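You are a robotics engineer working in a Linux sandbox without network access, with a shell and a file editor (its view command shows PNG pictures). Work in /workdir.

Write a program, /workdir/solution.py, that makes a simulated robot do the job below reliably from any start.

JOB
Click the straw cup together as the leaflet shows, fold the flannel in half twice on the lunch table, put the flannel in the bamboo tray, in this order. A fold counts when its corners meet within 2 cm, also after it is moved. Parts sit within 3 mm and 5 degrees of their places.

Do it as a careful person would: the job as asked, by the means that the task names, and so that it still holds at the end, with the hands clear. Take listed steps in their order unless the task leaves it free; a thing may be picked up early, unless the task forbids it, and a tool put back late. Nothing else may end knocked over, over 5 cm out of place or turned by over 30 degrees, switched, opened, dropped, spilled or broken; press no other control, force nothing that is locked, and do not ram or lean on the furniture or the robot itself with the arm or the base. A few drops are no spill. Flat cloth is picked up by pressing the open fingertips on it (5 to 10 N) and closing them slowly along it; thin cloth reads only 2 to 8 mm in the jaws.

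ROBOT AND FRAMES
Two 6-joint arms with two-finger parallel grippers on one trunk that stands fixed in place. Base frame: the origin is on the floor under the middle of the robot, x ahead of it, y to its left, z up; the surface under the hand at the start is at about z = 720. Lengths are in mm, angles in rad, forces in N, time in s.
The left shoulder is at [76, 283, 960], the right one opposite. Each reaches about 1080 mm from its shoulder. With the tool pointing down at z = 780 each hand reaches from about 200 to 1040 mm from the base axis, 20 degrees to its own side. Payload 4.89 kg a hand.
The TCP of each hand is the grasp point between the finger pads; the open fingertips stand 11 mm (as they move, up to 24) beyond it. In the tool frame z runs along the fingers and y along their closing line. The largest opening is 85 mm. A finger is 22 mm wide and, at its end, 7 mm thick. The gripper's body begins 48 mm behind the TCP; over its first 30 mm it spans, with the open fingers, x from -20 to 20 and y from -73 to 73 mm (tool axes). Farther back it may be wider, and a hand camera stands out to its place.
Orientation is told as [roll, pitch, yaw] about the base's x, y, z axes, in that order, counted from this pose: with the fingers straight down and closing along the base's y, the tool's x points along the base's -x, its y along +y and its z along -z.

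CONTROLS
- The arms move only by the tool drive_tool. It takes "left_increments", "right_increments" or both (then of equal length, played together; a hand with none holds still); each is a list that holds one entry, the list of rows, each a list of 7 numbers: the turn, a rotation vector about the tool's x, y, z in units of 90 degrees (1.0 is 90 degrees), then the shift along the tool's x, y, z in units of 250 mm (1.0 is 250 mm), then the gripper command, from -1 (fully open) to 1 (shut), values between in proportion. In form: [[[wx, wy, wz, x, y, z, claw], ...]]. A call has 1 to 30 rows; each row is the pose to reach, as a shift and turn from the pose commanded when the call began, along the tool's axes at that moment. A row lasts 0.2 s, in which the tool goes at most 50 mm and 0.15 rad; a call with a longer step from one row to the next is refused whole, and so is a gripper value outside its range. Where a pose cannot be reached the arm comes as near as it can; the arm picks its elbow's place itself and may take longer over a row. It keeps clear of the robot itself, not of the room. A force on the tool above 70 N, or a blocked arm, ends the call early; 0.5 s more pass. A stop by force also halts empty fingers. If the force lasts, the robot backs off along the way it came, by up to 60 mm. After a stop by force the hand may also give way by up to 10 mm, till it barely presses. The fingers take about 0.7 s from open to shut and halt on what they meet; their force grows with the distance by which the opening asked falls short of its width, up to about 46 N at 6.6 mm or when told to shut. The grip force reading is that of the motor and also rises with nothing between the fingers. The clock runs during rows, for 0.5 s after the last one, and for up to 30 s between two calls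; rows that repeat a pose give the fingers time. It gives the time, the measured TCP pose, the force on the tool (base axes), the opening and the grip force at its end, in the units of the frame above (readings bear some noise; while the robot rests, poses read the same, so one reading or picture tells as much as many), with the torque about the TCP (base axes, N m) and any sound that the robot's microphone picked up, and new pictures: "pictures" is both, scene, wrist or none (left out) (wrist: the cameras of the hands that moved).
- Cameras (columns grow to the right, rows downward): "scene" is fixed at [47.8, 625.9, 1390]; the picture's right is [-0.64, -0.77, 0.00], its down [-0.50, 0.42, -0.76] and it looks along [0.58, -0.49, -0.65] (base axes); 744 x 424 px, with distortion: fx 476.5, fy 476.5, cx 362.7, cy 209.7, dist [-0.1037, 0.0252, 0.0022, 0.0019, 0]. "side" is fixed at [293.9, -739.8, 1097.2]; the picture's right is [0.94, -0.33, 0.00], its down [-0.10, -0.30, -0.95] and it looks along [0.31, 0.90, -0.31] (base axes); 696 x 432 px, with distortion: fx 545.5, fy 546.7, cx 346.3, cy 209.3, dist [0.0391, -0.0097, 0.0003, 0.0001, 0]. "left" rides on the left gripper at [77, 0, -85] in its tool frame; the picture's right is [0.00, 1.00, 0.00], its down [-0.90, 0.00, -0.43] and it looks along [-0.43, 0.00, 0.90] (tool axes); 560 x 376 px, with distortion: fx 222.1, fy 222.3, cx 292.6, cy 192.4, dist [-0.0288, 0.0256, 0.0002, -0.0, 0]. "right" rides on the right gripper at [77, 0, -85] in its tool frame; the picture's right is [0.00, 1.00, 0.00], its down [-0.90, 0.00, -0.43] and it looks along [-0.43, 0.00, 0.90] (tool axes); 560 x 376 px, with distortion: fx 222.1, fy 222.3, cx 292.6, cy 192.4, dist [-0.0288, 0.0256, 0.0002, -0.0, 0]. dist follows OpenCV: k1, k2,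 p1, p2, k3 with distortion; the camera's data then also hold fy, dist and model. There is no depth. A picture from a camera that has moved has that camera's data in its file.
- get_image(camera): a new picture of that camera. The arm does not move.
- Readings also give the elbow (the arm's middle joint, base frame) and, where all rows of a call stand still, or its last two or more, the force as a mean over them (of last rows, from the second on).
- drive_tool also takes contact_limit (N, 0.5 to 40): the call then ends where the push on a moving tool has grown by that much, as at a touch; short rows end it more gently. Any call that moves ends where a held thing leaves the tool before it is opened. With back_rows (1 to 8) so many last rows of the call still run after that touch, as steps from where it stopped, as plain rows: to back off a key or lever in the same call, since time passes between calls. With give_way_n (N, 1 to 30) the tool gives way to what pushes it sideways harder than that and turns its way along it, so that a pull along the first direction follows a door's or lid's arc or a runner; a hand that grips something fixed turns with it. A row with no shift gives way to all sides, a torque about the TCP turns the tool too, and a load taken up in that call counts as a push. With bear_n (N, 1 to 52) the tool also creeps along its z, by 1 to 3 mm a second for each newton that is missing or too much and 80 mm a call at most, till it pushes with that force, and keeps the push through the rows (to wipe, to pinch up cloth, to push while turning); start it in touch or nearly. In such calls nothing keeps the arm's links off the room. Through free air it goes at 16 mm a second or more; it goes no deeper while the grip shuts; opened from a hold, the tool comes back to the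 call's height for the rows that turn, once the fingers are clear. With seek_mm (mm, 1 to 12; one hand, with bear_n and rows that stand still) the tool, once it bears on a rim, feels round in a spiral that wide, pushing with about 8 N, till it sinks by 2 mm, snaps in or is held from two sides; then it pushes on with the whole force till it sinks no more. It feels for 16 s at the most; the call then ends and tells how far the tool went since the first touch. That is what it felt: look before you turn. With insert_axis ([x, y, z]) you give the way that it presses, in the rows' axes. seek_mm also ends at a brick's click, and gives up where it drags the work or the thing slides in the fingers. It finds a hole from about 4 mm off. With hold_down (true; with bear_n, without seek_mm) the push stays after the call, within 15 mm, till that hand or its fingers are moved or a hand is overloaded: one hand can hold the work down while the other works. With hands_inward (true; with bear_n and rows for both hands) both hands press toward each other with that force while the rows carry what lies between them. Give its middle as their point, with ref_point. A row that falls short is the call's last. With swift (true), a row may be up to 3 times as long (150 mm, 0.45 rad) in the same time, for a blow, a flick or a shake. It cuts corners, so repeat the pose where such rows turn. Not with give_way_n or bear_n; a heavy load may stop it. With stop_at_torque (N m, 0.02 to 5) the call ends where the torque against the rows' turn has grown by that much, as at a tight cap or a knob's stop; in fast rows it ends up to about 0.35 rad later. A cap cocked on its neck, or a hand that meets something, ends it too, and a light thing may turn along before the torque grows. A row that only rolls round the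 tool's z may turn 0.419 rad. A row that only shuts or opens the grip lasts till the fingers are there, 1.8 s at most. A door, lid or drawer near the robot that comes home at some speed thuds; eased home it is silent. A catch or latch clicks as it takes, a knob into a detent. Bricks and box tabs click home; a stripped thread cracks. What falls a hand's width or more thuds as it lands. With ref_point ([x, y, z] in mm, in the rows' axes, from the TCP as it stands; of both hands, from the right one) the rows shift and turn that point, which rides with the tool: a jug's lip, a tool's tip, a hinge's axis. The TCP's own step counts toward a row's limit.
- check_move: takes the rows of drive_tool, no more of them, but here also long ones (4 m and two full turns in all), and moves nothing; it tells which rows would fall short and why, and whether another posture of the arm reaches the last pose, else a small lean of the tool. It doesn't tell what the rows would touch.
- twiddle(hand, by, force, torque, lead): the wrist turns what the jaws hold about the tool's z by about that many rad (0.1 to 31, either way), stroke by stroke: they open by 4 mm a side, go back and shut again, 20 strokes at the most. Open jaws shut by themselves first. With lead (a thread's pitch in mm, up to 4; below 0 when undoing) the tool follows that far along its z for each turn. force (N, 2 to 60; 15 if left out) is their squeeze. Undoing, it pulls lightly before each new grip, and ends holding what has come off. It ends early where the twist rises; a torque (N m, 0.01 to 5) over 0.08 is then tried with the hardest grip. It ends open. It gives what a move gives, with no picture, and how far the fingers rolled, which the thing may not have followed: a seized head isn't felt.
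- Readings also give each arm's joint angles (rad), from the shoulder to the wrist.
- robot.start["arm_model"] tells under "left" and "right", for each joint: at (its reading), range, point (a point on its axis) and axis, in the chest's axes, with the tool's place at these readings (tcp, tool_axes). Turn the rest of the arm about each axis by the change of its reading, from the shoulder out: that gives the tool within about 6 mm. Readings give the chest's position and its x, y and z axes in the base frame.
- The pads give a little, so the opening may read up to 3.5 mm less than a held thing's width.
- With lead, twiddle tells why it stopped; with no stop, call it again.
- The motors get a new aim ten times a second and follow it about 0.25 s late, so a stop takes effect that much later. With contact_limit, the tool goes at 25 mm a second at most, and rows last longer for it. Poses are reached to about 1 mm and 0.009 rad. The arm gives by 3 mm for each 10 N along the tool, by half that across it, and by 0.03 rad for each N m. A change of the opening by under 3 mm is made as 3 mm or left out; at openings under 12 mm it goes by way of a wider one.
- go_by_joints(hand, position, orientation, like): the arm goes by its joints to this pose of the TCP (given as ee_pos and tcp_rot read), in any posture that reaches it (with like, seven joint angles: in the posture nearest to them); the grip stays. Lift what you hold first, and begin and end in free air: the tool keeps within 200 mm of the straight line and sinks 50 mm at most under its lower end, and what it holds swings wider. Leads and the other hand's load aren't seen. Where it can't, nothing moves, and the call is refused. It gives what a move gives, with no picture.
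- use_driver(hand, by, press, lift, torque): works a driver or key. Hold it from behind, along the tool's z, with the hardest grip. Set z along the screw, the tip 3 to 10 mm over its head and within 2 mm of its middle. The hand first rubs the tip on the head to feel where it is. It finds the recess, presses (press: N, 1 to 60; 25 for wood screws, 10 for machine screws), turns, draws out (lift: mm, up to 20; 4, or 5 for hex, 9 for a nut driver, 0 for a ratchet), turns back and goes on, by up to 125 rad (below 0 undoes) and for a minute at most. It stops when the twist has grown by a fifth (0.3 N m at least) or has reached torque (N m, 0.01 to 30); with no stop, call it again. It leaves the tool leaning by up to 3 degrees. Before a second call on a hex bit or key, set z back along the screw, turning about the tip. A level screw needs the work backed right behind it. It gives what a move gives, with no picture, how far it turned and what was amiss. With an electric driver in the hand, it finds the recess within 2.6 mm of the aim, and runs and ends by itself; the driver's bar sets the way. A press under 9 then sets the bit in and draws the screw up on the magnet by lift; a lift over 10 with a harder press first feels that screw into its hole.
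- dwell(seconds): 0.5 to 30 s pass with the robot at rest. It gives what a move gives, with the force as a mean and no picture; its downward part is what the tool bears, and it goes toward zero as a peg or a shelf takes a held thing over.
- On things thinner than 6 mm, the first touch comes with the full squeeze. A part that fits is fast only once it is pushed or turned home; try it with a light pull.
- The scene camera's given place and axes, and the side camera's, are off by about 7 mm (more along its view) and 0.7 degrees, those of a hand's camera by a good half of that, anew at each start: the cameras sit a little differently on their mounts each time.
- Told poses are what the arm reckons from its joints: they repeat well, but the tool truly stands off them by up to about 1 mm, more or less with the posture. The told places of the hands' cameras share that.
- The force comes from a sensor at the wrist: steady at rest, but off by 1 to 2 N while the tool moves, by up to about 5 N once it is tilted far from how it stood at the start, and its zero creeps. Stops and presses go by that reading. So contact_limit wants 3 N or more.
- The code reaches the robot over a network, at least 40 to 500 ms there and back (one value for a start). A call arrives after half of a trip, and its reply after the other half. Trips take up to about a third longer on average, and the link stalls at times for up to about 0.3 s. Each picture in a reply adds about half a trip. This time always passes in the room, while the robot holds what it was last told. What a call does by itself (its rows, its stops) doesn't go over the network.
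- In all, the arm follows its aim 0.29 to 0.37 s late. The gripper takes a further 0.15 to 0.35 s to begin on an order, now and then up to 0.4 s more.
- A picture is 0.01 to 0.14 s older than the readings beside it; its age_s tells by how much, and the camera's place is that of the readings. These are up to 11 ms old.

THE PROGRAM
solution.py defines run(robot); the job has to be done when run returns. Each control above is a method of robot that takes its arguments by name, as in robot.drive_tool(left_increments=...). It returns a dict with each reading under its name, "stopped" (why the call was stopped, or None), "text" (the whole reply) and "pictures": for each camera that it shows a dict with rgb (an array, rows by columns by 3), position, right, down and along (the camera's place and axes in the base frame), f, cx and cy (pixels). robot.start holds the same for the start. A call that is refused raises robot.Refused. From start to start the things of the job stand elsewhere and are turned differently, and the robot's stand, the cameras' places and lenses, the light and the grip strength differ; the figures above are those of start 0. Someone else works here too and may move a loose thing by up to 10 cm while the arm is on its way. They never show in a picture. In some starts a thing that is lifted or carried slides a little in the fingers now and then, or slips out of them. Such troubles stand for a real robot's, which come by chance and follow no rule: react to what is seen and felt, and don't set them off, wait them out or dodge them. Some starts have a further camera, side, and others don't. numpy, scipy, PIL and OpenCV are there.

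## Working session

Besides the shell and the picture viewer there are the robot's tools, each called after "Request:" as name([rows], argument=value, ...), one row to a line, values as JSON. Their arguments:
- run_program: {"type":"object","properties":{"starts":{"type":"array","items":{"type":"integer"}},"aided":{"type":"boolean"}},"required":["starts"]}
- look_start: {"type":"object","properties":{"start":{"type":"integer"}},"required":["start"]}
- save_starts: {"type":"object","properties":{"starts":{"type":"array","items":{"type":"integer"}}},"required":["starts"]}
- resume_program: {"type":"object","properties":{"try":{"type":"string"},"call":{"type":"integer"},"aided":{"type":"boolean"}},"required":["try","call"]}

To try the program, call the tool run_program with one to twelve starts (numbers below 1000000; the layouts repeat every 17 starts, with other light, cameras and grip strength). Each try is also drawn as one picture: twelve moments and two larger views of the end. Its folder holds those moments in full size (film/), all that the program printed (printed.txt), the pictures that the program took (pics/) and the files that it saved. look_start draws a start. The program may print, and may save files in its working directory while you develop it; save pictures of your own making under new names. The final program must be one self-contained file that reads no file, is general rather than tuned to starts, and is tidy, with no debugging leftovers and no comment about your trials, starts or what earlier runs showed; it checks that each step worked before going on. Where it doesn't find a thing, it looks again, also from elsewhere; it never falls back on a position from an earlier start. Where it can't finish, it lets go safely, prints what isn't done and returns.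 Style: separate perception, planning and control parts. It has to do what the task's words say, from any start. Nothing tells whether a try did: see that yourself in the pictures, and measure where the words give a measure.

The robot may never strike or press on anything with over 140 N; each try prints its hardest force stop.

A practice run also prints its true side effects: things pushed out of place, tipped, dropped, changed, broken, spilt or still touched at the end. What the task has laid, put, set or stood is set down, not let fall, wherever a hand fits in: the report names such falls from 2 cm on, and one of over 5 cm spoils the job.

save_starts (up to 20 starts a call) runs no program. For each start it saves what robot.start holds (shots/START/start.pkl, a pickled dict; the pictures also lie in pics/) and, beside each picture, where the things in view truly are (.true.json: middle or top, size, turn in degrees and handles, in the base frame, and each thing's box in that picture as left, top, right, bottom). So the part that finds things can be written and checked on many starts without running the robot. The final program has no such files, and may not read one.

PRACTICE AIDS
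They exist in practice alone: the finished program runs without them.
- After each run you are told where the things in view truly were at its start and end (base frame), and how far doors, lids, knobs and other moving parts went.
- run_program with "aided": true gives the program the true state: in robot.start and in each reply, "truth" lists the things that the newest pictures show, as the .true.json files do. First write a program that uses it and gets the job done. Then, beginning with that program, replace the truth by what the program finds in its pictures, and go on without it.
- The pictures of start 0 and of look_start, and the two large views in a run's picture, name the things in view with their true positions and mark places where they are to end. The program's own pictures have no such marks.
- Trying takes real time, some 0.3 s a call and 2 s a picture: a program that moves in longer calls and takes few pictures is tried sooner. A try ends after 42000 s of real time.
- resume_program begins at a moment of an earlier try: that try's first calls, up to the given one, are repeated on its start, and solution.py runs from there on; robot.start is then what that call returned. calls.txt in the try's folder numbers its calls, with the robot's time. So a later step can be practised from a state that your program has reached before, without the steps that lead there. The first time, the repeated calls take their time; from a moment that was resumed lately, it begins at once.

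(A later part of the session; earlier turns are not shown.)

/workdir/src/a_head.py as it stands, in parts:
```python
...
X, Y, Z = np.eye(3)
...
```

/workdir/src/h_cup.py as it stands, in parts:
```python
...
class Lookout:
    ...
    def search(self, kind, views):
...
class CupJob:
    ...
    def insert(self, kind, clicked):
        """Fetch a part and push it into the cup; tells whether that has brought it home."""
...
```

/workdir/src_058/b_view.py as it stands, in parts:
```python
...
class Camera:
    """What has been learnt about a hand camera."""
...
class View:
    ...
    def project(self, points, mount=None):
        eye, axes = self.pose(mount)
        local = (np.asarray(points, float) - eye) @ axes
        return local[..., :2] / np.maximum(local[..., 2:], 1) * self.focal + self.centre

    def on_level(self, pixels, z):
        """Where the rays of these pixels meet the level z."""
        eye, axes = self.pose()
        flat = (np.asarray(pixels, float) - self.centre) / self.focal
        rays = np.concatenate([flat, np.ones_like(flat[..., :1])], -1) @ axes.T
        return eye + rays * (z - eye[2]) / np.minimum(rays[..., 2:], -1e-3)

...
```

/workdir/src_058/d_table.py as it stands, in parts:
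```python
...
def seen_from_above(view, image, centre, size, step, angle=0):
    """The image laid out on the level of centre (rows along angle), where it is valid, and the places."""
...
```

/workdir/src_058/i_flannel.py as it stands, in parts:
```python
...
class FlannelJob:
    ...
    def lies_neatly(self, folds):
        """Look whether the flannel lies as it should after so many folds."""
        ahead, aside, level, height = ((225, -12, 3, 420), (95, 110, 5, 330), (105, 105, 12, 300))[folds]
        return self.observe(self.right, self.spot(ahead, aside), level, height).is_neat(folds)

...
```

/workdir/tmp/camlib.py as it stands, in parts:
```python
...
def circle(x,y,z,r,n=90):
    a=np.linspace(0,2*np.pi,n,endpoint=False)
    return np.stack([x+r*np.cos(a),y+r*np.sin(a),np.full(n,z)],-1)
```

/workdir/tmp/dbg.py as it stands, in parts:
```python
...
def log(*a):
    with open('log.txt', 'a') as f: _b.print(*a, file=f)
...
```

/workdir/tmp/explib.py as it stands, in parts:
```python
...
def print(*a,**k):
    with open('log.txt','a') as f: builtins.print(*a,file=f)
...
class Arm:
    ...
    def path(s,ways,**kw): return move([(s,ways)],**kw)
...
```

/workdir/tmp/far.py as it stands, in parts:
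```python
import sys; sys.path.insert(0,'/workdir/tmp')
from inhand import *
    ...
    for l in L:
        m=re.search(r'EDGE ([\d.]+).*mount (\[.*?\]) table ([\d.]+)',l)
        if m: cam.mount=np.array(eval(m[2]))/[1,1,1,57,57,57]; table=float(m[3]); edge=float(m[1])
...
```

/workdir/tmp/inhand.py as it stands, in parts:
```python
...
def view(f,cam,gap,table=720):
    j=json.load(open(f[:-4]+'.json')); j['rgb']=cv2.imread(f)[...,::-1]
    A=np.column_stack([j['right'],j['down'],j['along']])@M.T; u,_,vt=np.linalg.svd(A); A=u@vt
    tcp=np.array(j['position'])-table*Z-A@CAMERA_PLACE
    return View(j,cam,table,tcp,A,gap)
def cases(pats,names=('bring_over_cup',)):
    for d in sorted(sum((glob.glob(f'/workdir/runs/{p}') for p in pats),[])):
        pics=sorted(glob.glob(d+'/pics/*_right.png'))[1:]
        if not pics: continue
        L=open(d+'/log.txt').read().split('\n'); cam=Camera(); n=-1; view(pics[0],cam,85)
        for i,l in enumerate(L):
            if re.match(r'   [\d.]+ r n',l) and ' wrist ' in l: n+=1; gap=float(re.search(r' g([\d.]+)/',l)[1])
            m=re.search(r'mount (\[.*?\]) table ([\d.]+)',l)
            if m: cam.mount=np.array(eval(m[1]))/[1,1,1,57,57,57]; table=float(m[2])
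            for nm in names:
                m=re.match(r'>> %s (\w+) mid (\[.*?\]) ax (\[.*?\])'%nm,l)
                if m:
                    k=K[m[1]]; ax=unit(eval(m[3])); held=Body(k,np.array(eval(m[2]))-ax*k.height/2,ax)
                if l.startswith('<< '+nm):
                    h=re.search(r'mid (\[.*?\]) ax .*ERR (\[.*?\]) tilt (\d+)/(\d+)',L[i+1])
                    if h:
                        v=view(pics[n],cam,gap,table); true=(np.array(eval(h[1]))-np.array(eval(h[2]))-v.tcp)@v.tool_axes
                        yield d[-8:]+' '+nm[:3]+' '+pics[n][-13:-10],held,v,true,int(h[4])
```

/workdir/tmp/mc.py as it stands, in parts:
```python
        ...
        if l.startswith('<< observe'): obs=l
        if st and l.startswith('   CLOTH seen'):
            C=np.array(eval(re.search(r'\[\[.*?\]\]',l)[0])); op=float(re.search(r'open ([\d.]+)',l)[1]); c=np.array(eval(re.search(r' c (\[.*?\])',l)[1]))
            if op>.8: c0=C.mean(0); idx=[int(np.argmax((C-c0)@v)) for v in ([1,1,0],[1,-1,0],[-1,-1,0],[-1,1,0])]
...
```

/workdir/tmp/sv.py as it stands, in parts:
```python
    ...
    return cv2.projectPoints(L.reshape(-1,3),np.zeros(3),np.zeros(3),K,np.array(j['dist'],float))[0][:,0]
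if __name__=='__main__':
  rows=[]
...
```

```bash
cd /workdir; cat > tmp/f1view.py <<'E'
import sys; sys.path.insert(0,'/workdir/tmp')
from inhand import *
def looks(pats,stage):
    """views at lies_neatly(stage), with the true corners"""
    for d in sorted(sum((glob.glob(f'/workdir/runs/{p}') for p in pats),[])):
        pics=sorted(glob.glob(d+'/pics/*_right.png'))[1:]
        if not pics: continue
        L=open(d+'/log.txt').read().split('\n'); cam=Camera(); n=-1; view(pics[0],cam,85); st=None
        for i,l in enumerate(L):
            if re.match(r'   [\d.]+ r n',l) and ' wrist ' in l: n+=1
            m=re.search(r'EDGE ([\d.]+).*mount (\[.*?\]) table ([\d.]+)',l)
            if m: cam.mount=np.array(eval(m[2]))/[1,1,1,57,57,57]; table=float(m[3]); edge=float(m[1])
            if l.startswith('>> lies_neatly'): st=int(l.split()[-1])
            if l.startswith('<< lies_neatly'): st=None
            if l.startswith('   CLOTH seen') and st==stage and n<len(pics):
                yield d[-3:],view(pics[n],cam,85,table),np.array(eval(re.search(r'\[\[.*?\]\]',l)[0]),float),edge
if __name__=='__main__':
    T=[]
    for nm,v,C,edge in looks(sys.argv[1].split(','),1):
        c=C[np.argmin(C[:,1])]*[1,1,0]+[55,45,8]
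        im,_,pl=seen_from_above(v,v.rgb,c,(170,150),.55)
        im=(np.clip(im*.9,0,1)*255).astype(np.uint8)[...,::-1].copy()
        for k in C:
            q=v.on_level(v.project(k),8)-pl[0,0]; cv2.circle(im,(int(q[1]/.55),int(q[0]/.55)),3,(255,0,0),1)
        cv2.putText(im,nm,(5,20),0,.6,(0,0,0),2); T.append(im[:305,:270])
    T=T[:18]; T+=[0*T[0]]*(-len(T)%6)
    cv2.imwrite('/tmp/a.png',np.vstack([np.hstack(T[i:i+6]) for i in range(0,len(T),6)]))
E
python3 tmp/f1view.py '054_*,053_*'
```

```text
(no output)
```

View /tmp/a.png

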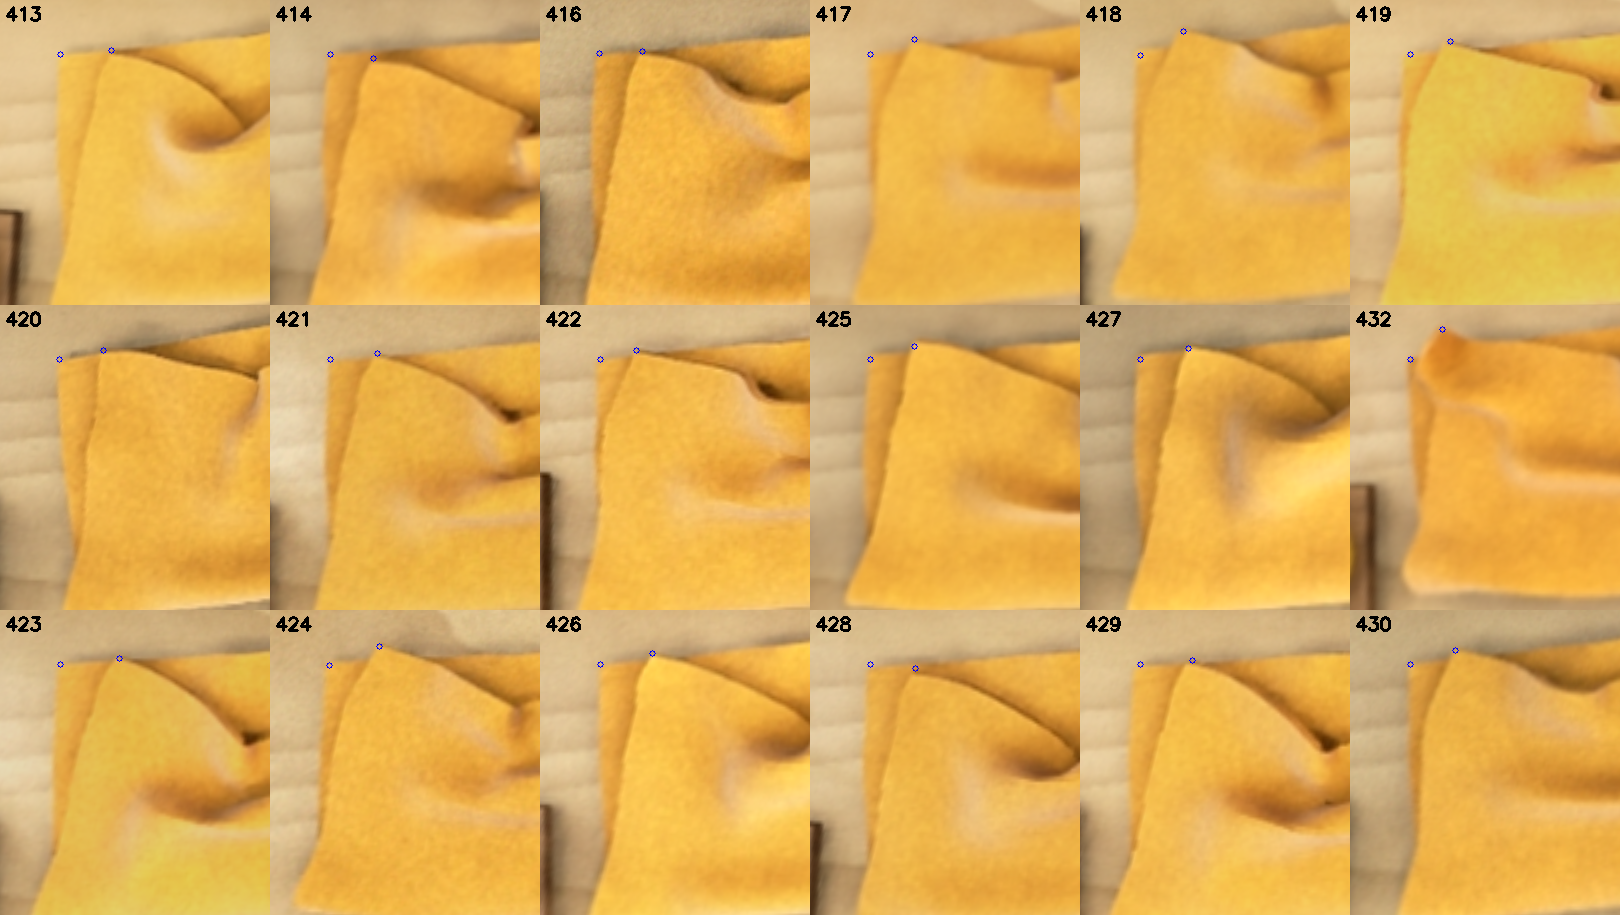

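```bash
cd /workdir; grep -h REAL runs/054_*/log.txt | tr '\n' ' '; ls -ld --time-style=full-iso runs/05[2-5]_*/film.png | awk '{print $7, $9}' | sed -n '1p;12p;13p;24p;25p;36p;37p;48p'; cat > tmp/reg.py <<'E'
import sys,glob,re,numpy as np
np.set_printoptions(precision=1,suppress=True,linewidth=200)
R=[]
for d in sorted(sum((glob.glob(f'/workdir/runs/{p}_start*') for p in sys.argv[1:]),[])):
    L=open(d+'/log.txt').read().split('\n'); st=None; S={}; tray=None
    for l in L:
        if l.startswith('>> lies_neatly'): st=int(l.split()[-1])
        if l.startswith('>> put_in_tray'): st=3
        if l.startswith('   CLOTH seen') and st is not None: S[st]=(np.array(eval(re.search(r'\[\[.*?\]\]',l)[0]),float),np.array(eval(re.search(r' c (\[.*?\])',l)[1])))
        if l.startswith('<< lies_neatly'): st=None
    if len(S)<4: continue
    C=S[0][0]; idx=[int(np.argmax((C-C.mean(0))@k)) for k in ([-1,1,0],[1,1,0],[1,-1,0],[-1,-1,0])]
    A=S[1][0][idx]; u=(A[0]-A[3])[:2]; u/=np.linalg.norm(u); M=np.array([[-u[1],u[0]],u]).T
    f1=np.r_[(A[1]-A[0])[:2]@M,(A[2]-A[3])[:2]@M,A[1,2],A[2,2]]
    out=[]
    for k in (2,3):
        B=S[k][0][idx]; n=B[:,:2].mean(0)-S[k][1]; a=np.arctan2(n[1],n[0])-np.radians(135)
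        D=(B[1:,:2]-B[0,:2])@np.array([[np.cos(a),-np.sin(a)],[np.sin(a),np.cos(a)]])*[-1,1]
        out+=list(D.ravel())+[max(np.hypot(*(p-q)[:2]) for p in B for q in B)]
    R.append(np.r_[f1,out]); print(d[-12:],f1,np.array(out[:7]),np.array(out[7:]))
R=np.array(R); print('mean',R.mean(0)); print('sd  ',R.std(0))
for nm,j in (('third lat',9),('third-top lat',None),('tray third lat',16),('tray max',19)):
    y=R[:,j] if j else R[:,9]-R[:,11]; X=np.c_[R[:,:6]-R[:,:6].mean(0),np.ones(len(R))]
    w=np.linalg.lstsq(X,y,rcond=None)[0]; print(nm,np.round(w,2),'sd',y.std().round(1),'res',(y-X@w).std().round(1))
E
python3 tmp/reg.py 052 053 054
```

```text
REAL 762 REAL 799 REAL 845 REAL 802 REAL 836 REAL 843 REAL 789 REAL 749 REAL 866 REAL 824 REAL 782 REAL 1416 00:00:00.000000000 runs/052_start402/film.png
00:00:00.000000000 runs/052_start415/film.png
00:00:00.000000000 runs/053_start413/film.png
00:00:00.000000000 runs/053_start432/film.png
00:00:00.000000000 runs/054_start423/film.png
00:00:00.000000000 runs/054_start449/film.png
00:00:00.000000000 runs/055_start612/film.png
00:00:00.000000000 runs/055_start623/film.png
052_start402 [ 4.2 -5.9  3.2 27.1 14.  14. ] [ 4.3 -4.8  4.5 10.2  0.7  5.  15. ] [ 6.4 -6.2  8.1  9.  13.6  3.  15.3]
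052_start403 [-2.8 -3.2  2.5 33.3 22.  19. ] [  1.    0.1   4.5 -11.5   2.   -7.8  12.4] [ -0.9   0.3   4.7 -11.1   5.4  -6.   12.7]
052_start404 [ 2.1 -0.8  3.7 30.4 16.  14. ] [4.  0.4 7.4 5.8 5.8 2.6 9.4] [11.  -0.8 13.7  9.  20.  -0.4 20. ]
052_start405 [-1.  -0.   0.9 35.  17.  22. ] [-1.1  0.9  3.3 -2.7 -4.1  0.6  8.1] [ 3.1  0.4  8.4 -3.8  9.4 -4.  10.2]
052_start406 [ 1.  -1.  -5.3 27.8 12.  15. ] [ 1.1 -0.9 -8.4  6.5 -1.4  6.9 12. ] [ 2.5 -1.9 -7.3  9.8  8.5  0.4 18.4]
052_start407 [ 2.1 -1.9  3.4 32.2 15.  13. ] [4.  0.1 0.8 8.  3.  1.1 8.5] [ 7.7 -5.5  3.5  8.8 16.8 -2.6 17.5]
052_start408 [ 0.2 -2.   0.6 29.1 17.  17. ] [ 2.1 -0.7  3.   8.4  5.7  2.7  9.2] [ 2.1 -0.8  2.4  9.1  5.7  2.6  9.9]
052_start409 [-0.9 -3.   2.2 37.1 16.  22. ] [  0.4  -3.    4.6 -12.5  -4.6  -3.6  13.3] [  3.2  -1.6  16.6 -10.8  12.   -6.4  19.8]
052_start410 [-0.4 -7.1  6.5 29.7 24.  11. ] [ 7.1  0.1  7.3  5.2  3.1 -0.5  8.9] [ 9.  -2.2 12.1  5.7 14.9 -3.3 15.3]
052_start411 [-2.8 -4.2 -3.8 31.8 19.  19. ] [-1.9 -2.1 -0.9 -2.1  0.9  2.1  5. ] [-0.3 -1.4  2.2  0.2 14.9 -1.2 15.3]
052_start412 [ 0.6 -9.  -2.3 34.9 18.  18. ] [ 1.9 -7.8 -1.4 -5.2  1.4 -3.9  8.1] [ 4.4 -4.2  6.6 -3.7 13.5 -6.1 14.8]
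052_start415 [ 0.1 -1.   2.1 33.2  9.  23. ] [ 2.1 -0.8 10.9 -7.9  6.8 -7.3 13.5] [  7.    0.8  19.6 -15.6  21.2 -14.1  25.5]
053_start413 [-5.7 -4.5 -1.  38.  22.  17. ] [-0.8 -2.1 -6.8 -2.6 -3.7 -3.3  7.3] [ 1.1 -1.9 -0.8 -3.1  9.7 -9.3 13.5]
053_start414 [-1.8 -7.1 -3.1 35.9 18.  20. ] [ 0.5 -5.  -4.7 -3.4 -5.1  0.5  7.8] [ 0.9 -3.9 -1.5 -2.4  6.3 -0.6  8. ]
053_start416 [-0.9 -2.1  0.3 31.1 17.  15. ] [ 0.1 -1.  -6.  -0.3 -3.7 -5.2  6.4] [ 2.7 -1.7 -4.6  2.1  4.9 -5.3 12.1]
053_start417 [ 3.1 -0.7  5.1 31.6 14.  13. ] [ 5.1 -0.2  4.  12.8 -1.5  8.9 13.4] [ 6.1 -3.9  5.7 12.1  9.8 10.2 16. ]
053_start418 [-3.7 -3.4  9.  31.  24.  12. ] [  1.9   2.1  -4.1  16.8 -11.8  11.2  17.3] [ 3.2  0.3 -1.3 15.8  0.2  9.2 16.1]
053_start419 [ 3.3 -5.8  5.3 28.4 14.  12. ] [ 3.3 -3.7  0.1 10.   1.3 -3.9 14.1] [ 4.5 -5.6 -0.3 15.8  9.5  0.2 22. ]
053_start420 [-2.9 -1.3  1.3 33.4 22.  17. ] [-0.2  2.  -4.3  2.5 -4.7 -2.5  6.4] [ 3.6  4.   1.7  4.7  3.9 -6.8 11.7]
053_start421 [ 0.2 -3.   1.2 33.1 13.  13. ] [ 0.2 -3.  -6.1  1.5 -6.5  5.5 10.8] [ 4.6 -5.3  0.9 -2.1 13.1  1.1 13.2]
053_start422 [ 1.2 -2.9  3.2 28.3 14.  14. ] [ 3.3 -2.7  0.1  9.1  1.2 -1.9 12.2] [ 3.6 -2.6 -1.1 11.3  9.  -0.5 15.6]
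053_start425 [-2.8 -5.1  5.8 36.2 17.  20. ] [-1.3 -5.2  5.1 -8.4 -6.8 -1.9 13.6] [-0.7 -3.5 11.5 -9.3  7.8  2.2 14.8]
053_start427 [-5.1  0.6  3.5 35.3 23.  15. ] [-0.3  4.  -2.8 -2.2 -4.8 -2.4  7.8] [  2.9   2.1   6.1  -2.8   5.3 -11.9  14.1]
053_start432 [-2.4  3.8 12.5 35.4 16.  24. ] [ -0.3   3.   -0.   19.1 -11.6   4.8  19.1] [ 4.2  3.3  3.5 19.8  3.1  7.2 20.1]
054_start423 [-0.9 -6.   2.1 39.1 15.  13. ] [ 0.3 -6.  -4.6 -8.2 -5.  -0.2  9.4] [  2.2  -2.8  -9.1 -11.8  -5.4  -3.5  14.9]
054_start424 [ 1.  -2.   8.6 34.1 18.  14. ] [ 3.   0.1 -0.3 11.  -5.1  3.9 11.4] [ 6.7 -2.7  5.4 13.4  7.1  7.3 16.1]
054_start426 [ 3.3 -4.8  3.8 37.3 16.  15. ] [ 4.3 -3.6  0.6 -7.  -4.4 -6.4  9.2] [  8.3  -3.2   7.  -10.4   8.  -10.3  13. ]
054_start428 [ 1.3 -6.9 -3.7 35.9 15.  18. ] [ 1.5 -5.9 -6.4 -7.6 -3.8 -2.3  9.9] [ 2.1 -6.7 -7.2 -5.7  4.  -3.6 11.4]
054_start429 [-3.8 -7.1  1.1 39.  19.  18. ] [ -0.5  -6.1   1.3 -16.9  -5.5  -6.5  17. ] [  0.7  -3.1   2.  -16.4   0.9  -5.3  16.6]
054_start430 [-3.7 -3.3  5.4 31.5 25.  12. ] [ 1.7  2.3 -1.5  3.8 -9.2  0.8 11. ] [ 3.9  1.3  2.7  4.2  2.1 -0.8  5.1]
054_start431 [ 0.1 -6.   6.3 33.1 14.  14. ] [ 1.2 -5.  -0.4  8.  -5.   0.8 13. ] [ 4.9 -8.1  2.6  6.7  5.4  3.3 15. ]
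054_start433 [-2.2  1.8  0.9 35.3 16.  19. ] [-1.2  1.9 -7.4  3.2 -8.  -0.9  8.1] [ 4.1  0.5  1.4  2.8  0.3 -5.1  8. ]
054_start434 [ 3.1 -2.9  8.2 33.2 14.  14. ] [ 4.3 -3.7  5.8  3.4 -3.1  0.8  9.2] [ 6.6 -7.5  9.1 -1.2 10.1 -1.2 10.2]
054_start435 [-5.9 -1.5  0.4 32.1 23.  15. ] [ -3.1   0.8 -12.5   7.1 -10.   -0.7  14.4] [ -0.9   6.3 -10.   12.   -1.8   1.4  15.6]
054_start437 [-22.1   1.2  -4.9  49.9  24.   26. ] [-19.1   1.   -6.2 -15.4 -10.4   7.4  23.2] [-15.2   1.9   2.6 -17.7   3.2   3.2  26.4]
054_start449 [ 3.   0.2  8.2 28.6 16.  17. ] [ 4.1 -0.5  7.7  2.9 -4.1  0.5 12. ] [ 7.4 -4.2 15.5  0.   9.3 -3.7 15.5]
mean [-1.2 -3.   2.6 33.6 17.4 16.5  0.9 -1.5 -0.4  1.2 -3.1  0.1 11.3  3.4 -2.   3.7  1.2  7.8 -1.7 15. ]
sd   [4.4 2.8 4.1 4.2 3.9 3.7 4.  2.9 5.3 8.8 4.8 4.5 3.8 4.2 3.2 6.9 9.8 5.8 5.5 4.4]
third lat [-0.6  0.8  0.7 -1.2 -0.3 -0.7  1.2] sd 8.8 res 4.9
third-top lat [ 0.1  0.4  0.6 -1.   0.1 -0.2  1. ] sd 7.2 res 3.9
tray third lat [-0.5  0.8  0.5 -1.5 -0.  -0.7  1.2] sd 9.8 res 6.1
tray max [-1.1 -0.3  0.4 -0.3 -1.   0.1 15. ] sd 4.4 res 3.5
```

```bash
cd /workdir; for b in 018 020 021 023 024 025 027 028 029 030 031 032 033; do echo "#### $b"; python3 tmp/fs2.py $b 2>&1 | grep -v "spread:\|put_in" | sed 's/ f[0-9/-]*//g; s/\[[0-9,]*\]r[0-9]*//g; s/SLIDE ([^)]*)//; s/ t[0-9]* / /g; s/old_[oa]://g' | tr -d '\n' | sed 's/0[0-9][0-9]_start/\n/g' | sed 's/   */ /g' | cut -c1-150 | head -9; echo; done 2>&1 | head -130
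```

```text
#### 018

17 z15,9 g10,-2 s33,9 MAX 31 [[14,28],[13,28],[16,14]] z[2,14,35,32] 
18 z6,10 g-15,0 s20,16 MAX 23 [[-15,18],[-6,17],[-3,12]] z[3,8,13,21] 
19 z11,11 g1,-1 s8,6 MAX 19 [[-1,8],[-2,13],[3,-5]] z[3,10,24,21] 
20 z13,10 g4,0 s39,15 MAX 38 [[8,35],[13,36],[13,26]] z[2,11,17,31] 
21 
22 z8,9 g-2,1 s11,8 MAX 17 [[-3,11],[-6,15],[-3,0]] z[3,7,18,22] 
23 z7,10 g-8,-2 s12,13 MAX 19 [[-6,13],[-13,14],[-11,-1]] z[3,8,14,26] 
24 z3,4 g38,39 s8,10 MAX 39 [[39,4],[38,8],[32,-12]] z[3,3,9,44] 

#### 020

26 9LINE:140,SKEW:0,FLAP:52 g5.6 z7,11 g-21,1 s16,12 g7.1 MAX 25 [[-19,16],[-6,17],[-5,6]] z[3,8,11,18] 
34 0LINE:140,SKEW:0,FLAP:52 g6.3 z7,9 g-19,5 s18,32 g7.0 MAX 26 [[-19,18],[-3,2],[-4,4]] z[3,8,10,16] 
36 2LINE:135,SKEW:0,FLAP:52 g7.1 z8,10 g-56,-27 s18,17 !! not lie on each other 
37 3LINE:140,SKEW:6,FLAP:44 g6.0 z5,10 g22,-10 s52,29 g6.8 MAX 57 [[28,50],[20,35],[28,31]] z[3,10,20,41] 
38 4LINE:140,SKEW:-6,FLAP:44 g6.3 z10,10 g-29,-10 s-1,45 g5.0 MAX 60 [[-29,-3],[-6,-58],[13,-40]] z[3,10,10,5] 
39 5LINE:140,SKEW:0,FLAP:52 g5.6 z3,11 g-17,-5 s21,8 g6.8 MAX 24 [[-15,19],[-13,19],[-6,4]] z[4,7,13,20] 
40 6LINE:135,SKEW:0,FLAP:52 g7.1 z10,10 g-28,-26 s3,3 g9.9 MAX 33 [[-26,6],[-33,3],[-7,-9]] z[3,9,27,13] 
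41 7LINE:140,SKEW:6,FLAP:44 g6.8 z3,14 g-14,13 s27,32 g6.8 MAX 31 [[-13,28],[0,6],[-10,11]] z[3,4,12,28] 

#### 021

145 9LINE:149,SKEW:2.5 g7.2 z8,11 g9,11 s10,10 g7.2 MAX 19 [[8,10],[-1,11],[-6,-3]] z[3,8,14,22] 
51 0LINE:147,SKEW:0 g7.1 z7,10 g-14,4 s17,30 g6.9 MAX 23 [[-13,19],[-12,4],[-15,9]] z[3,8,15,24] 
52 1LINE:151,SKEW:0 g6.8 z7,10 g12,12 s7,7 g8.4 MAX 18 [[11,7],[6,11],[-1,-6]] z[3,8,20,21] 
54 3LINE:149,SKEW:2.5 g7.2 z6,11 g15,14 s10,8 !! not lie on each other 
55 4LINE:147,SKEW:0 g6.9 z20,12 g18,14 s26,12 g7.2 MAX 32 [[22,24],[14,27],[0,16]] z[2,14,20,26] 
56 5LINE:151,SKEW:0 g7.2 z6,12 g12,14 s7,8 g6.8 MAX 18 [[12,7],[5,10],[-2,-5]] z[3,8,13,20] 
57 6LINE:149,SKEW:2.5 g7.2 z8,11 g-3,10 s15,15 g6.7 MAX 17 [[-2,16],[-2,10],[-15,8]] z[3,8,14,22] 
58 7LINE:147,SKEW:0 g6.5 z10,12 g1,-19 s-19,-19 g5.2 MAX 45 [[2,-19],[-16,14],[8,-24]] z[3,9,3,12] 

#### 023

68 0OVERSHOOT:0,SHEAR:8 g4.3 z7,12 g4,8 s-5,14 g6.7 MAX 9 [[5,-3],[2,1],[2,-8]] z[3,7,12,25] 
70 2OVERSHOOT:6,SHEAR:8 g5.2 z25,22 g-49,-43 s4,7 g8.0 MAX 60 [[-53,21],[-51,19],[-3,-12]] z[3,13,23,15] 
71 3OVERSHOOT:0,SHEAR:0 g4.9 z9,13 g7,-1 s-12,0 g9.3 MAX 25 [[6,-10],[2,3],[12,-20]] z[3,7,14,29] 
73 5OVERSHOOT:0,SHEAR:8 g4.5 z12,14 g-6,5 s3,13 g6.4 MAX 15 [[-6,4],[1,1],[2,-9]] z[3,9,12,23] 
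74 6OVERSHOOT:6,SHEAR:8 g4.3 z9,9 g-5,10 s0,13 g6.5 MAX 12 [[-6,4],[3,-4],[-3,-5]] z[3,7,14,31] 
75 7OVERSHOOT:0,SHEAR:0 g6.3 !!!! CAP
79 11OVERSHOOT:0,SHEAR:8 g4.8 z10,9 g-8,8 s3,12 g7.0 MAX 13 [[-8,3],[-2,-7],[-5,-10]] z[3,8,15,25] 
80 12OVERSHOOT:6,SHEAR:8 g4.5 z10,14 g8,6 s-11,11 g7.2 MAX 21 [[8,-9],[4,-3],[11,-17]] z[3,8,10,24] 

#### 024

100 15INSET:50,SIDEWAYS:True,SCOOP_LEAN:30 g4.3 z9,8 g-3,4 s-2,5 g9.8 MAX 16 [[-2,-1],[1,-3],[2,-16]] z[3,9,17,22] 
101 16INSET:34,SIDEWAYS:True,SCOOP_LEAN:15 g4.4 z11,14 g-7,11 s6,7 g6.8 MAX 12 [[-7,6],[-3,5],[-12,1]] z[3,6,11,29] 
85 0INSET:50,SIDEWAYS:False,SCOOP_LEAN:30 g4.5 z38,17 g-45,-36 s0,9 g8.1 MAX 69 [[-57,19],[-40,-1],[-1,-22]] z[3,22,23,20] 
86 1INSET:34,SIDEWAYS:False,SCOOP_LEAN:15 g4.4 z14,7 g2,7 s-1,7 g8.5 MAX 15 [[2,0],[1,6],[2,-9]] z[3,9,17,24] 
88 3INSET:50,SIDEWAYS:True,SCOOP_LEAN:30 g4.4 z7,11 g-1,15 s9,13 g6.8 MAX 17 [[-1,10],[8,-4],[-7,-5]] z[3,8,15,28] 
90 5INSET:34,SIDEWAYS:True,SCOOP_LEAN:15 
91 6INSET:50,SIDEWAYS:False,SCOOP_LEAN:15 g4.3 z9,13 g-4,6 s-8,15 g9.9 MAX 15 [[-4,-4],[2,-4],[5,-14]] z[3,8,13,23] 
93 8INSET:34,SIDEWAYS:False,SCOOP_LEAN:30 g4.8 z11,11 g1,0 s-8,-3 g6.7 MAX 27 [[1,-8],[-4,0],[-11,-25]] z[3,9,14,20] 

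#### 025

102 0INSET:40,SLANT:0,FLAP1:41,SIDE2:False g4.4 z8,13 g-1,15 s6,9 g6.8 MAX 13 [[-1,7],[-1,7],[-11,-1]] z[3,8,13,27] 
103 1INSET:0,SLANT:45,FLAP1:40,SIDE2:True g3.6 z9,9 g-1,-3 s-6,18 g6.8 MAX 38 [[-1,-5],[24,-28],[29,-25]] z[3,9,8,17] 
104 2INSET:0,SLANT:45,FLAP1:52,SIDE2:False g3.6 !!ht hand does not reach !!ft hand does not reach
105 3INSET:40,SLANT:0,FLAP1:31,SIDE2:True g4.2 z8,10 g8,24 s7,11 g6.8 MAX 35 [[6,8],[31,-18],[6,-19]] z[3,6,7,27] 
107 5INSET:0,SLANT:45,FLAP1:52,SIDE2:True g4.4 z18,19 g-9,-3 s-8,14 g8.8 MAX 32 [[-5,-6],[9,-9],[21,-24]] z[3,11,12,14] 
108 6INSET:40,SLANT:0,FLAP1:41,SIDE2:True g4.4 z9,13 g0,21 s10,12 g7.1 MAX 24 [[0,10],[14,-3],[-10,-6]] z[3,7,12,29] 
113 11INSET:0,SLANT:45,FLAP1:40,SIDE2:True g4.0 z9,9 g-5,-6 s-4,13 g6.8 MAX 37 [[-4,-5],[19,-25],[27,-26]] z[3,9,9,16] 
114 12INSET:0,SLANT:45,FLAP1:52,SIDE2:False g3.5 z18,18 g-5,-4 s-3,12 g6.8 MAX 14 [[-2,-1],[-4,-1],[6,-12]] z[3,9,14,21] 

#### 027

119 0DRAG_LIFT:35,LEAN:35 g4.5 z9,18 g-2,14 s6,20 g6.7 MAX 10 [[-2,6],[3,3],[-7,0]] z[3,8,11,31] 
120 1DRAG_LIFT:60,LEAN:35 g3.9 z10,18 g0,11 s1,21 g8.1 MAX 10 [[0,2],[10,0],[7,-3]] z[3,8,11,25] 
121 2DRAG_LIFT:35,LEAN:25 g3.5 z21,18 g-5,-2 s-8,25 g7.4 MAX 9 [[-2,-3],[2,-7],[7,-6]] z[3,10,14,25] 
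122 3DRAG_LIFT:60,LEAN:35 g3.7 z8,14 g-7,-4 s2,23 g7.1 MAX 14 [[-7,1],[-11,-4],[3,-8]] z[3,8,14,22] 
124 5DRAG_LIFT:35,LEAN:35 g3.6 z19,19 g-7,-4 s-5,22 !!ft hand does not reach !!ft hand does not reach 
126 7DRAG_LIFT:60,LEAN:25 g4.5 z10,18 g-8,15 s7,30 g6.7 MAX 27 [[-8,6],[1,-19],[-14,-3]] z[3,8,12,22] 
130 11DRAG_LIFT:35,LEAN:35 g4.4 z9,12 g0,13 s2,17 g6.8 MAX 6 [[0,2],[4,2],[0,-3]] z[3,9,13,29] 
131 12DRAG_LIFT:60,LEAN:35 g4.0 z16,10 g-3,4 s0,14 g9.5 MAX 19 [[-1,1],[-1,7],[5,-11]] z[3,10,16,24] 

#### 028

136 0DRAG_LIFT:35 g2.7 z9,9 g0,10 s-1,13 g7.2 MAX 11 [[1,-1],[-5,1],[-5,-10]] z[3,9,15,28] 
137 1DRAG_LIFT:27 g2.3 z16,12 g-9,1 s-4,24 !! get down to the table 
138 2DRAG_LIFT:35 g3.2 z18,22 g-4,9 s1,21 !! get down to the table 
139 3DRAG_LIFT:27 g3.7 z9,19 g-5,15 s7,23 g7.5 MAX 21 [[-5,7],[-7,-3],[-21,4]] z[3,4,14,27] 
141 5DRAG_LIFT:35 g2.8 z17,9 g-3,14 s3,15 g6.8 MAX 11 [[0,4],[-5,3],[-10,-1]] z[3,10,16,28] 
143 7DRAG_LIFT:27 g2.9 z9,7 g-3,14 s2,20 g7.2 !!!! CAP
147 11DRAG_LIFT:35 g3.5 z8,10 g3,6 s-9,5 g8.3 MAX 24 [[4,-9],[-2,7],[4,-16]] z[3,7,15,24] 
148 12DRAG_LIFT:27 g2.9 z18,11 g-2,3 s-2,17 g7.6 MAX 16 [[0,0],[-5,-3],[3,-16]] z[3,13,17,25] 

#### 029

153 0DRAG_LIFT:48,PIN2:False g2.8 z9,13 g0,2 s-12,30 g10.3 MAX 19 [[2,-12],[-5,-12],[5,-19]] z[3,9,14,25] 
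154 1DRAG_LIFT:48,PIN2:True,SECOND_FOLD_AIM:(-2,2) g3.5 z6,9 g11,5 s-6,25 g7.5 MAX 20 [[11,-4],[3,14],[4,-5]] z[3,8,11,20] 
155 2DRAG_LIFT:120,PIN2:False g2.8 z21,15 g-1,4 s-12,17 g8.0 MAX 81 [[3,-8],[-5,9],[9,-71]] z[3,10,14,46] 
156 3DRAG_LIFT:120,PIN2:True,SECOND_FOLD_AIM:(-2,2) g3.8 z10,21 g-6,7 s-8,29 g8.3 MAX 7 [[-3,-6],[1,-2],[-2,-1]] z[3,8,13,28] 
158 5DRAG_LIFT:48,PIN2:False g4.0 z23,13 g-2,7 s-13,21 g6.8 MAX 19 [[4,-8],[0,1],[9,-16]] z[3,11,14,35] 
159 6DRAG_LIFT:48,PIN2:True,SECOND_FOLD_AIM:(-2,2) g3.3 z13,21 g-2,9 s-6,30 g6.7 MAX 19 [[-1,-5],[-1,0],[-19,1]] z[3,8,13,24] 
164 11DRAG_LIFT:120,PIN2:False g3.0 z13,11 g-3,12 s-13,29 g7.0 MAX 20 [[-2,-12],[1,-20],[-2,-17]] z[3,9,15,27] 
165 12DRAG_LIFT:120,PIN2:True,SECOND_FOLD_AIM:(-2,2) g2.3 z23,17 g-8,3 s-15,31 g6.8 MAX 9 [[-2,-9],[-7,-3],[-7,-4]] z[3,11,14,24] !! not lie on each o

#### 030

170 23.0 g3.2 z13,20 g-1,10 s-4,24 g6.8 MAX 13 [[1,-4],[0,9],[0,-3]] z[3,8,10,25] 
171 23.0 g2.4 z11,19 g-9,5 s-3,21 g7.7 MAX 12 [[-9,0],[3,0],[0,0]] z[3,8,11,23] 
172 23.0 g2.8 z21,14 g0,-3 s-12,28 g6.8 MAX 11 [[5,-7],[1,-11],[3,-6]] z[3,10,16,25] 
174 8 g2.7 z13,11 g-4,0 s-7,23 g6.8 MAX 18 [[-2,-7],[-7,5],[-3,-13]] z[3,9,16,26] 
176 23.0 g2.4 z10,13 g-7,4 s-4,25 g6.8 MAX 19 [[-7,-1],[-5,10],[-5,-9]] z[3,9,12,31] 
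177 23.0 g4.0 z21,12 g1,-3 s-13,21 g7.2 MAX 12 [[1,-12],[-2,-11],[2,-7]] z[8,14,20,30] 
178 8 g2.3 z12,12 g1,3 s-5,14 g8.1 MAX 36 [[2,-4],[-1,32],[13,5]] z[3,8,3,19] 
179 8 g4.0 z10,11 g3,-2 s-8,27 g6.8 MAX 25 [[3,-8],[-9,5],[1,-17]] z[3,8,12,25] 

#### 031

187 0SLACK:26,GATHERING_FORCE:3 g4.8 z3,26 g14,17 s2,16 z3,23 g16,17 s1,18 g8.8 MAX 33 [[17,7],[22,24],[17,10]] z[3,3,3,24] 
188 1SLACK:26,GATHERING_FORCE:8 g3.6 z3,3 g30,41 s5,5 z3,3 g31,39 s4,12 g7.9 MAX 39 [[33,3],[24,31],[3,-2]] z[3,3,8,26] 
189 2SLACK:32,GATHERING_FORCE:3 g3.3 z27,18 g-10,3 s-8,12 z27,17 g-10,3 s-8,13 z27,17 g-10,3 s-8,13 
190 3SLACK:32,GATHERING_FORCE:8 g4.3 z10,4 g-2,26 s-3,4 z10,3 g-2,27 s-3,10 z10,3 g-2,27 s-3,10 
192 5SLACK:26,GATHERING_FORCE:5,GATHER_SHIFT:-20 g3.5 z20,3 g11,32 s-12,-5 z20,3 g10,31 s-12,-2 g8.0 MAX 40 [[10,-11],[-6,20],[-28,-14]] z[3,17,19,27]
193 6SLACK:26,GATHERING_FORCE:5,GATHER_SHIFT:20 g3.9 z3,15 g30,26 s-2,9 z3,14 g30,27 s-3,12 g8.4 MAX 32 [[31,0],[28,13],[3,-7]] z[3,3,6,30] 
194 7SLACK:26,GATHERING_FORCE:5 g4.8 z23,22 g-2,-3 s-1,13 z22,22 g-3,-5 s-2,13 g8.7 MAX 21 [[-1,0],[-9,10],[-2,-10]] z[3,9,10,23] 
198 11SLACK:32,GATHERING_FORCE:5,GATHER_SHIFT:-20 g5.1 z13,18 g0,-3 s-6,8 z13,20 g0,-2 s-7,8 z13,20 g0,-2 s-7,8 

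#### 032

204 0(0,40) g3.6 z15,22 g-4,5 s-7,30 g6.8 MAX 21 [[-2,-7],[-4,-19],[-13,-17]] z[3,9,15,31] 
205 1(15,55) g4.8 z13,17 g2,3 s-4,21 g7.6 MAX 15 [[3,-3],[3,0],[0,-15]] z[3,8,13,28] 
206 2(-10,30) g3.2 z23,14 g-7,3 s-9,20 g6.8 MAX 11 [[-1,-4],[3,-3],[-1,-11]] z[3,9,14,26] 
207 3(35,55) g3.9 z9,16 g2,5 s-2,28 g8.1 MAX 9 [[2,-2],[2,-8],[-2,-8]] z[3,9,14,30] 
209 5(0,40) g4.2 z24,18 g-10,7 s0,30 g7.2 MAX 11 [[-4,3],[-1,-8],[-10,-4]] z[3,15,16,32] 
210 6(15,55) g4.3 z13,18 g-1,4 s-3,27 g7.6 MAX 9 [[1,-2],[3,-5],[-6,-3]] z[3,8,14,32] 
215 11(-10,30) g3.5 z14,22 g-8,7 s3,29 g6.6 MAX 12 [[-6,3],[0,3],[-11,-3]] z[3,7,10,34] 
```

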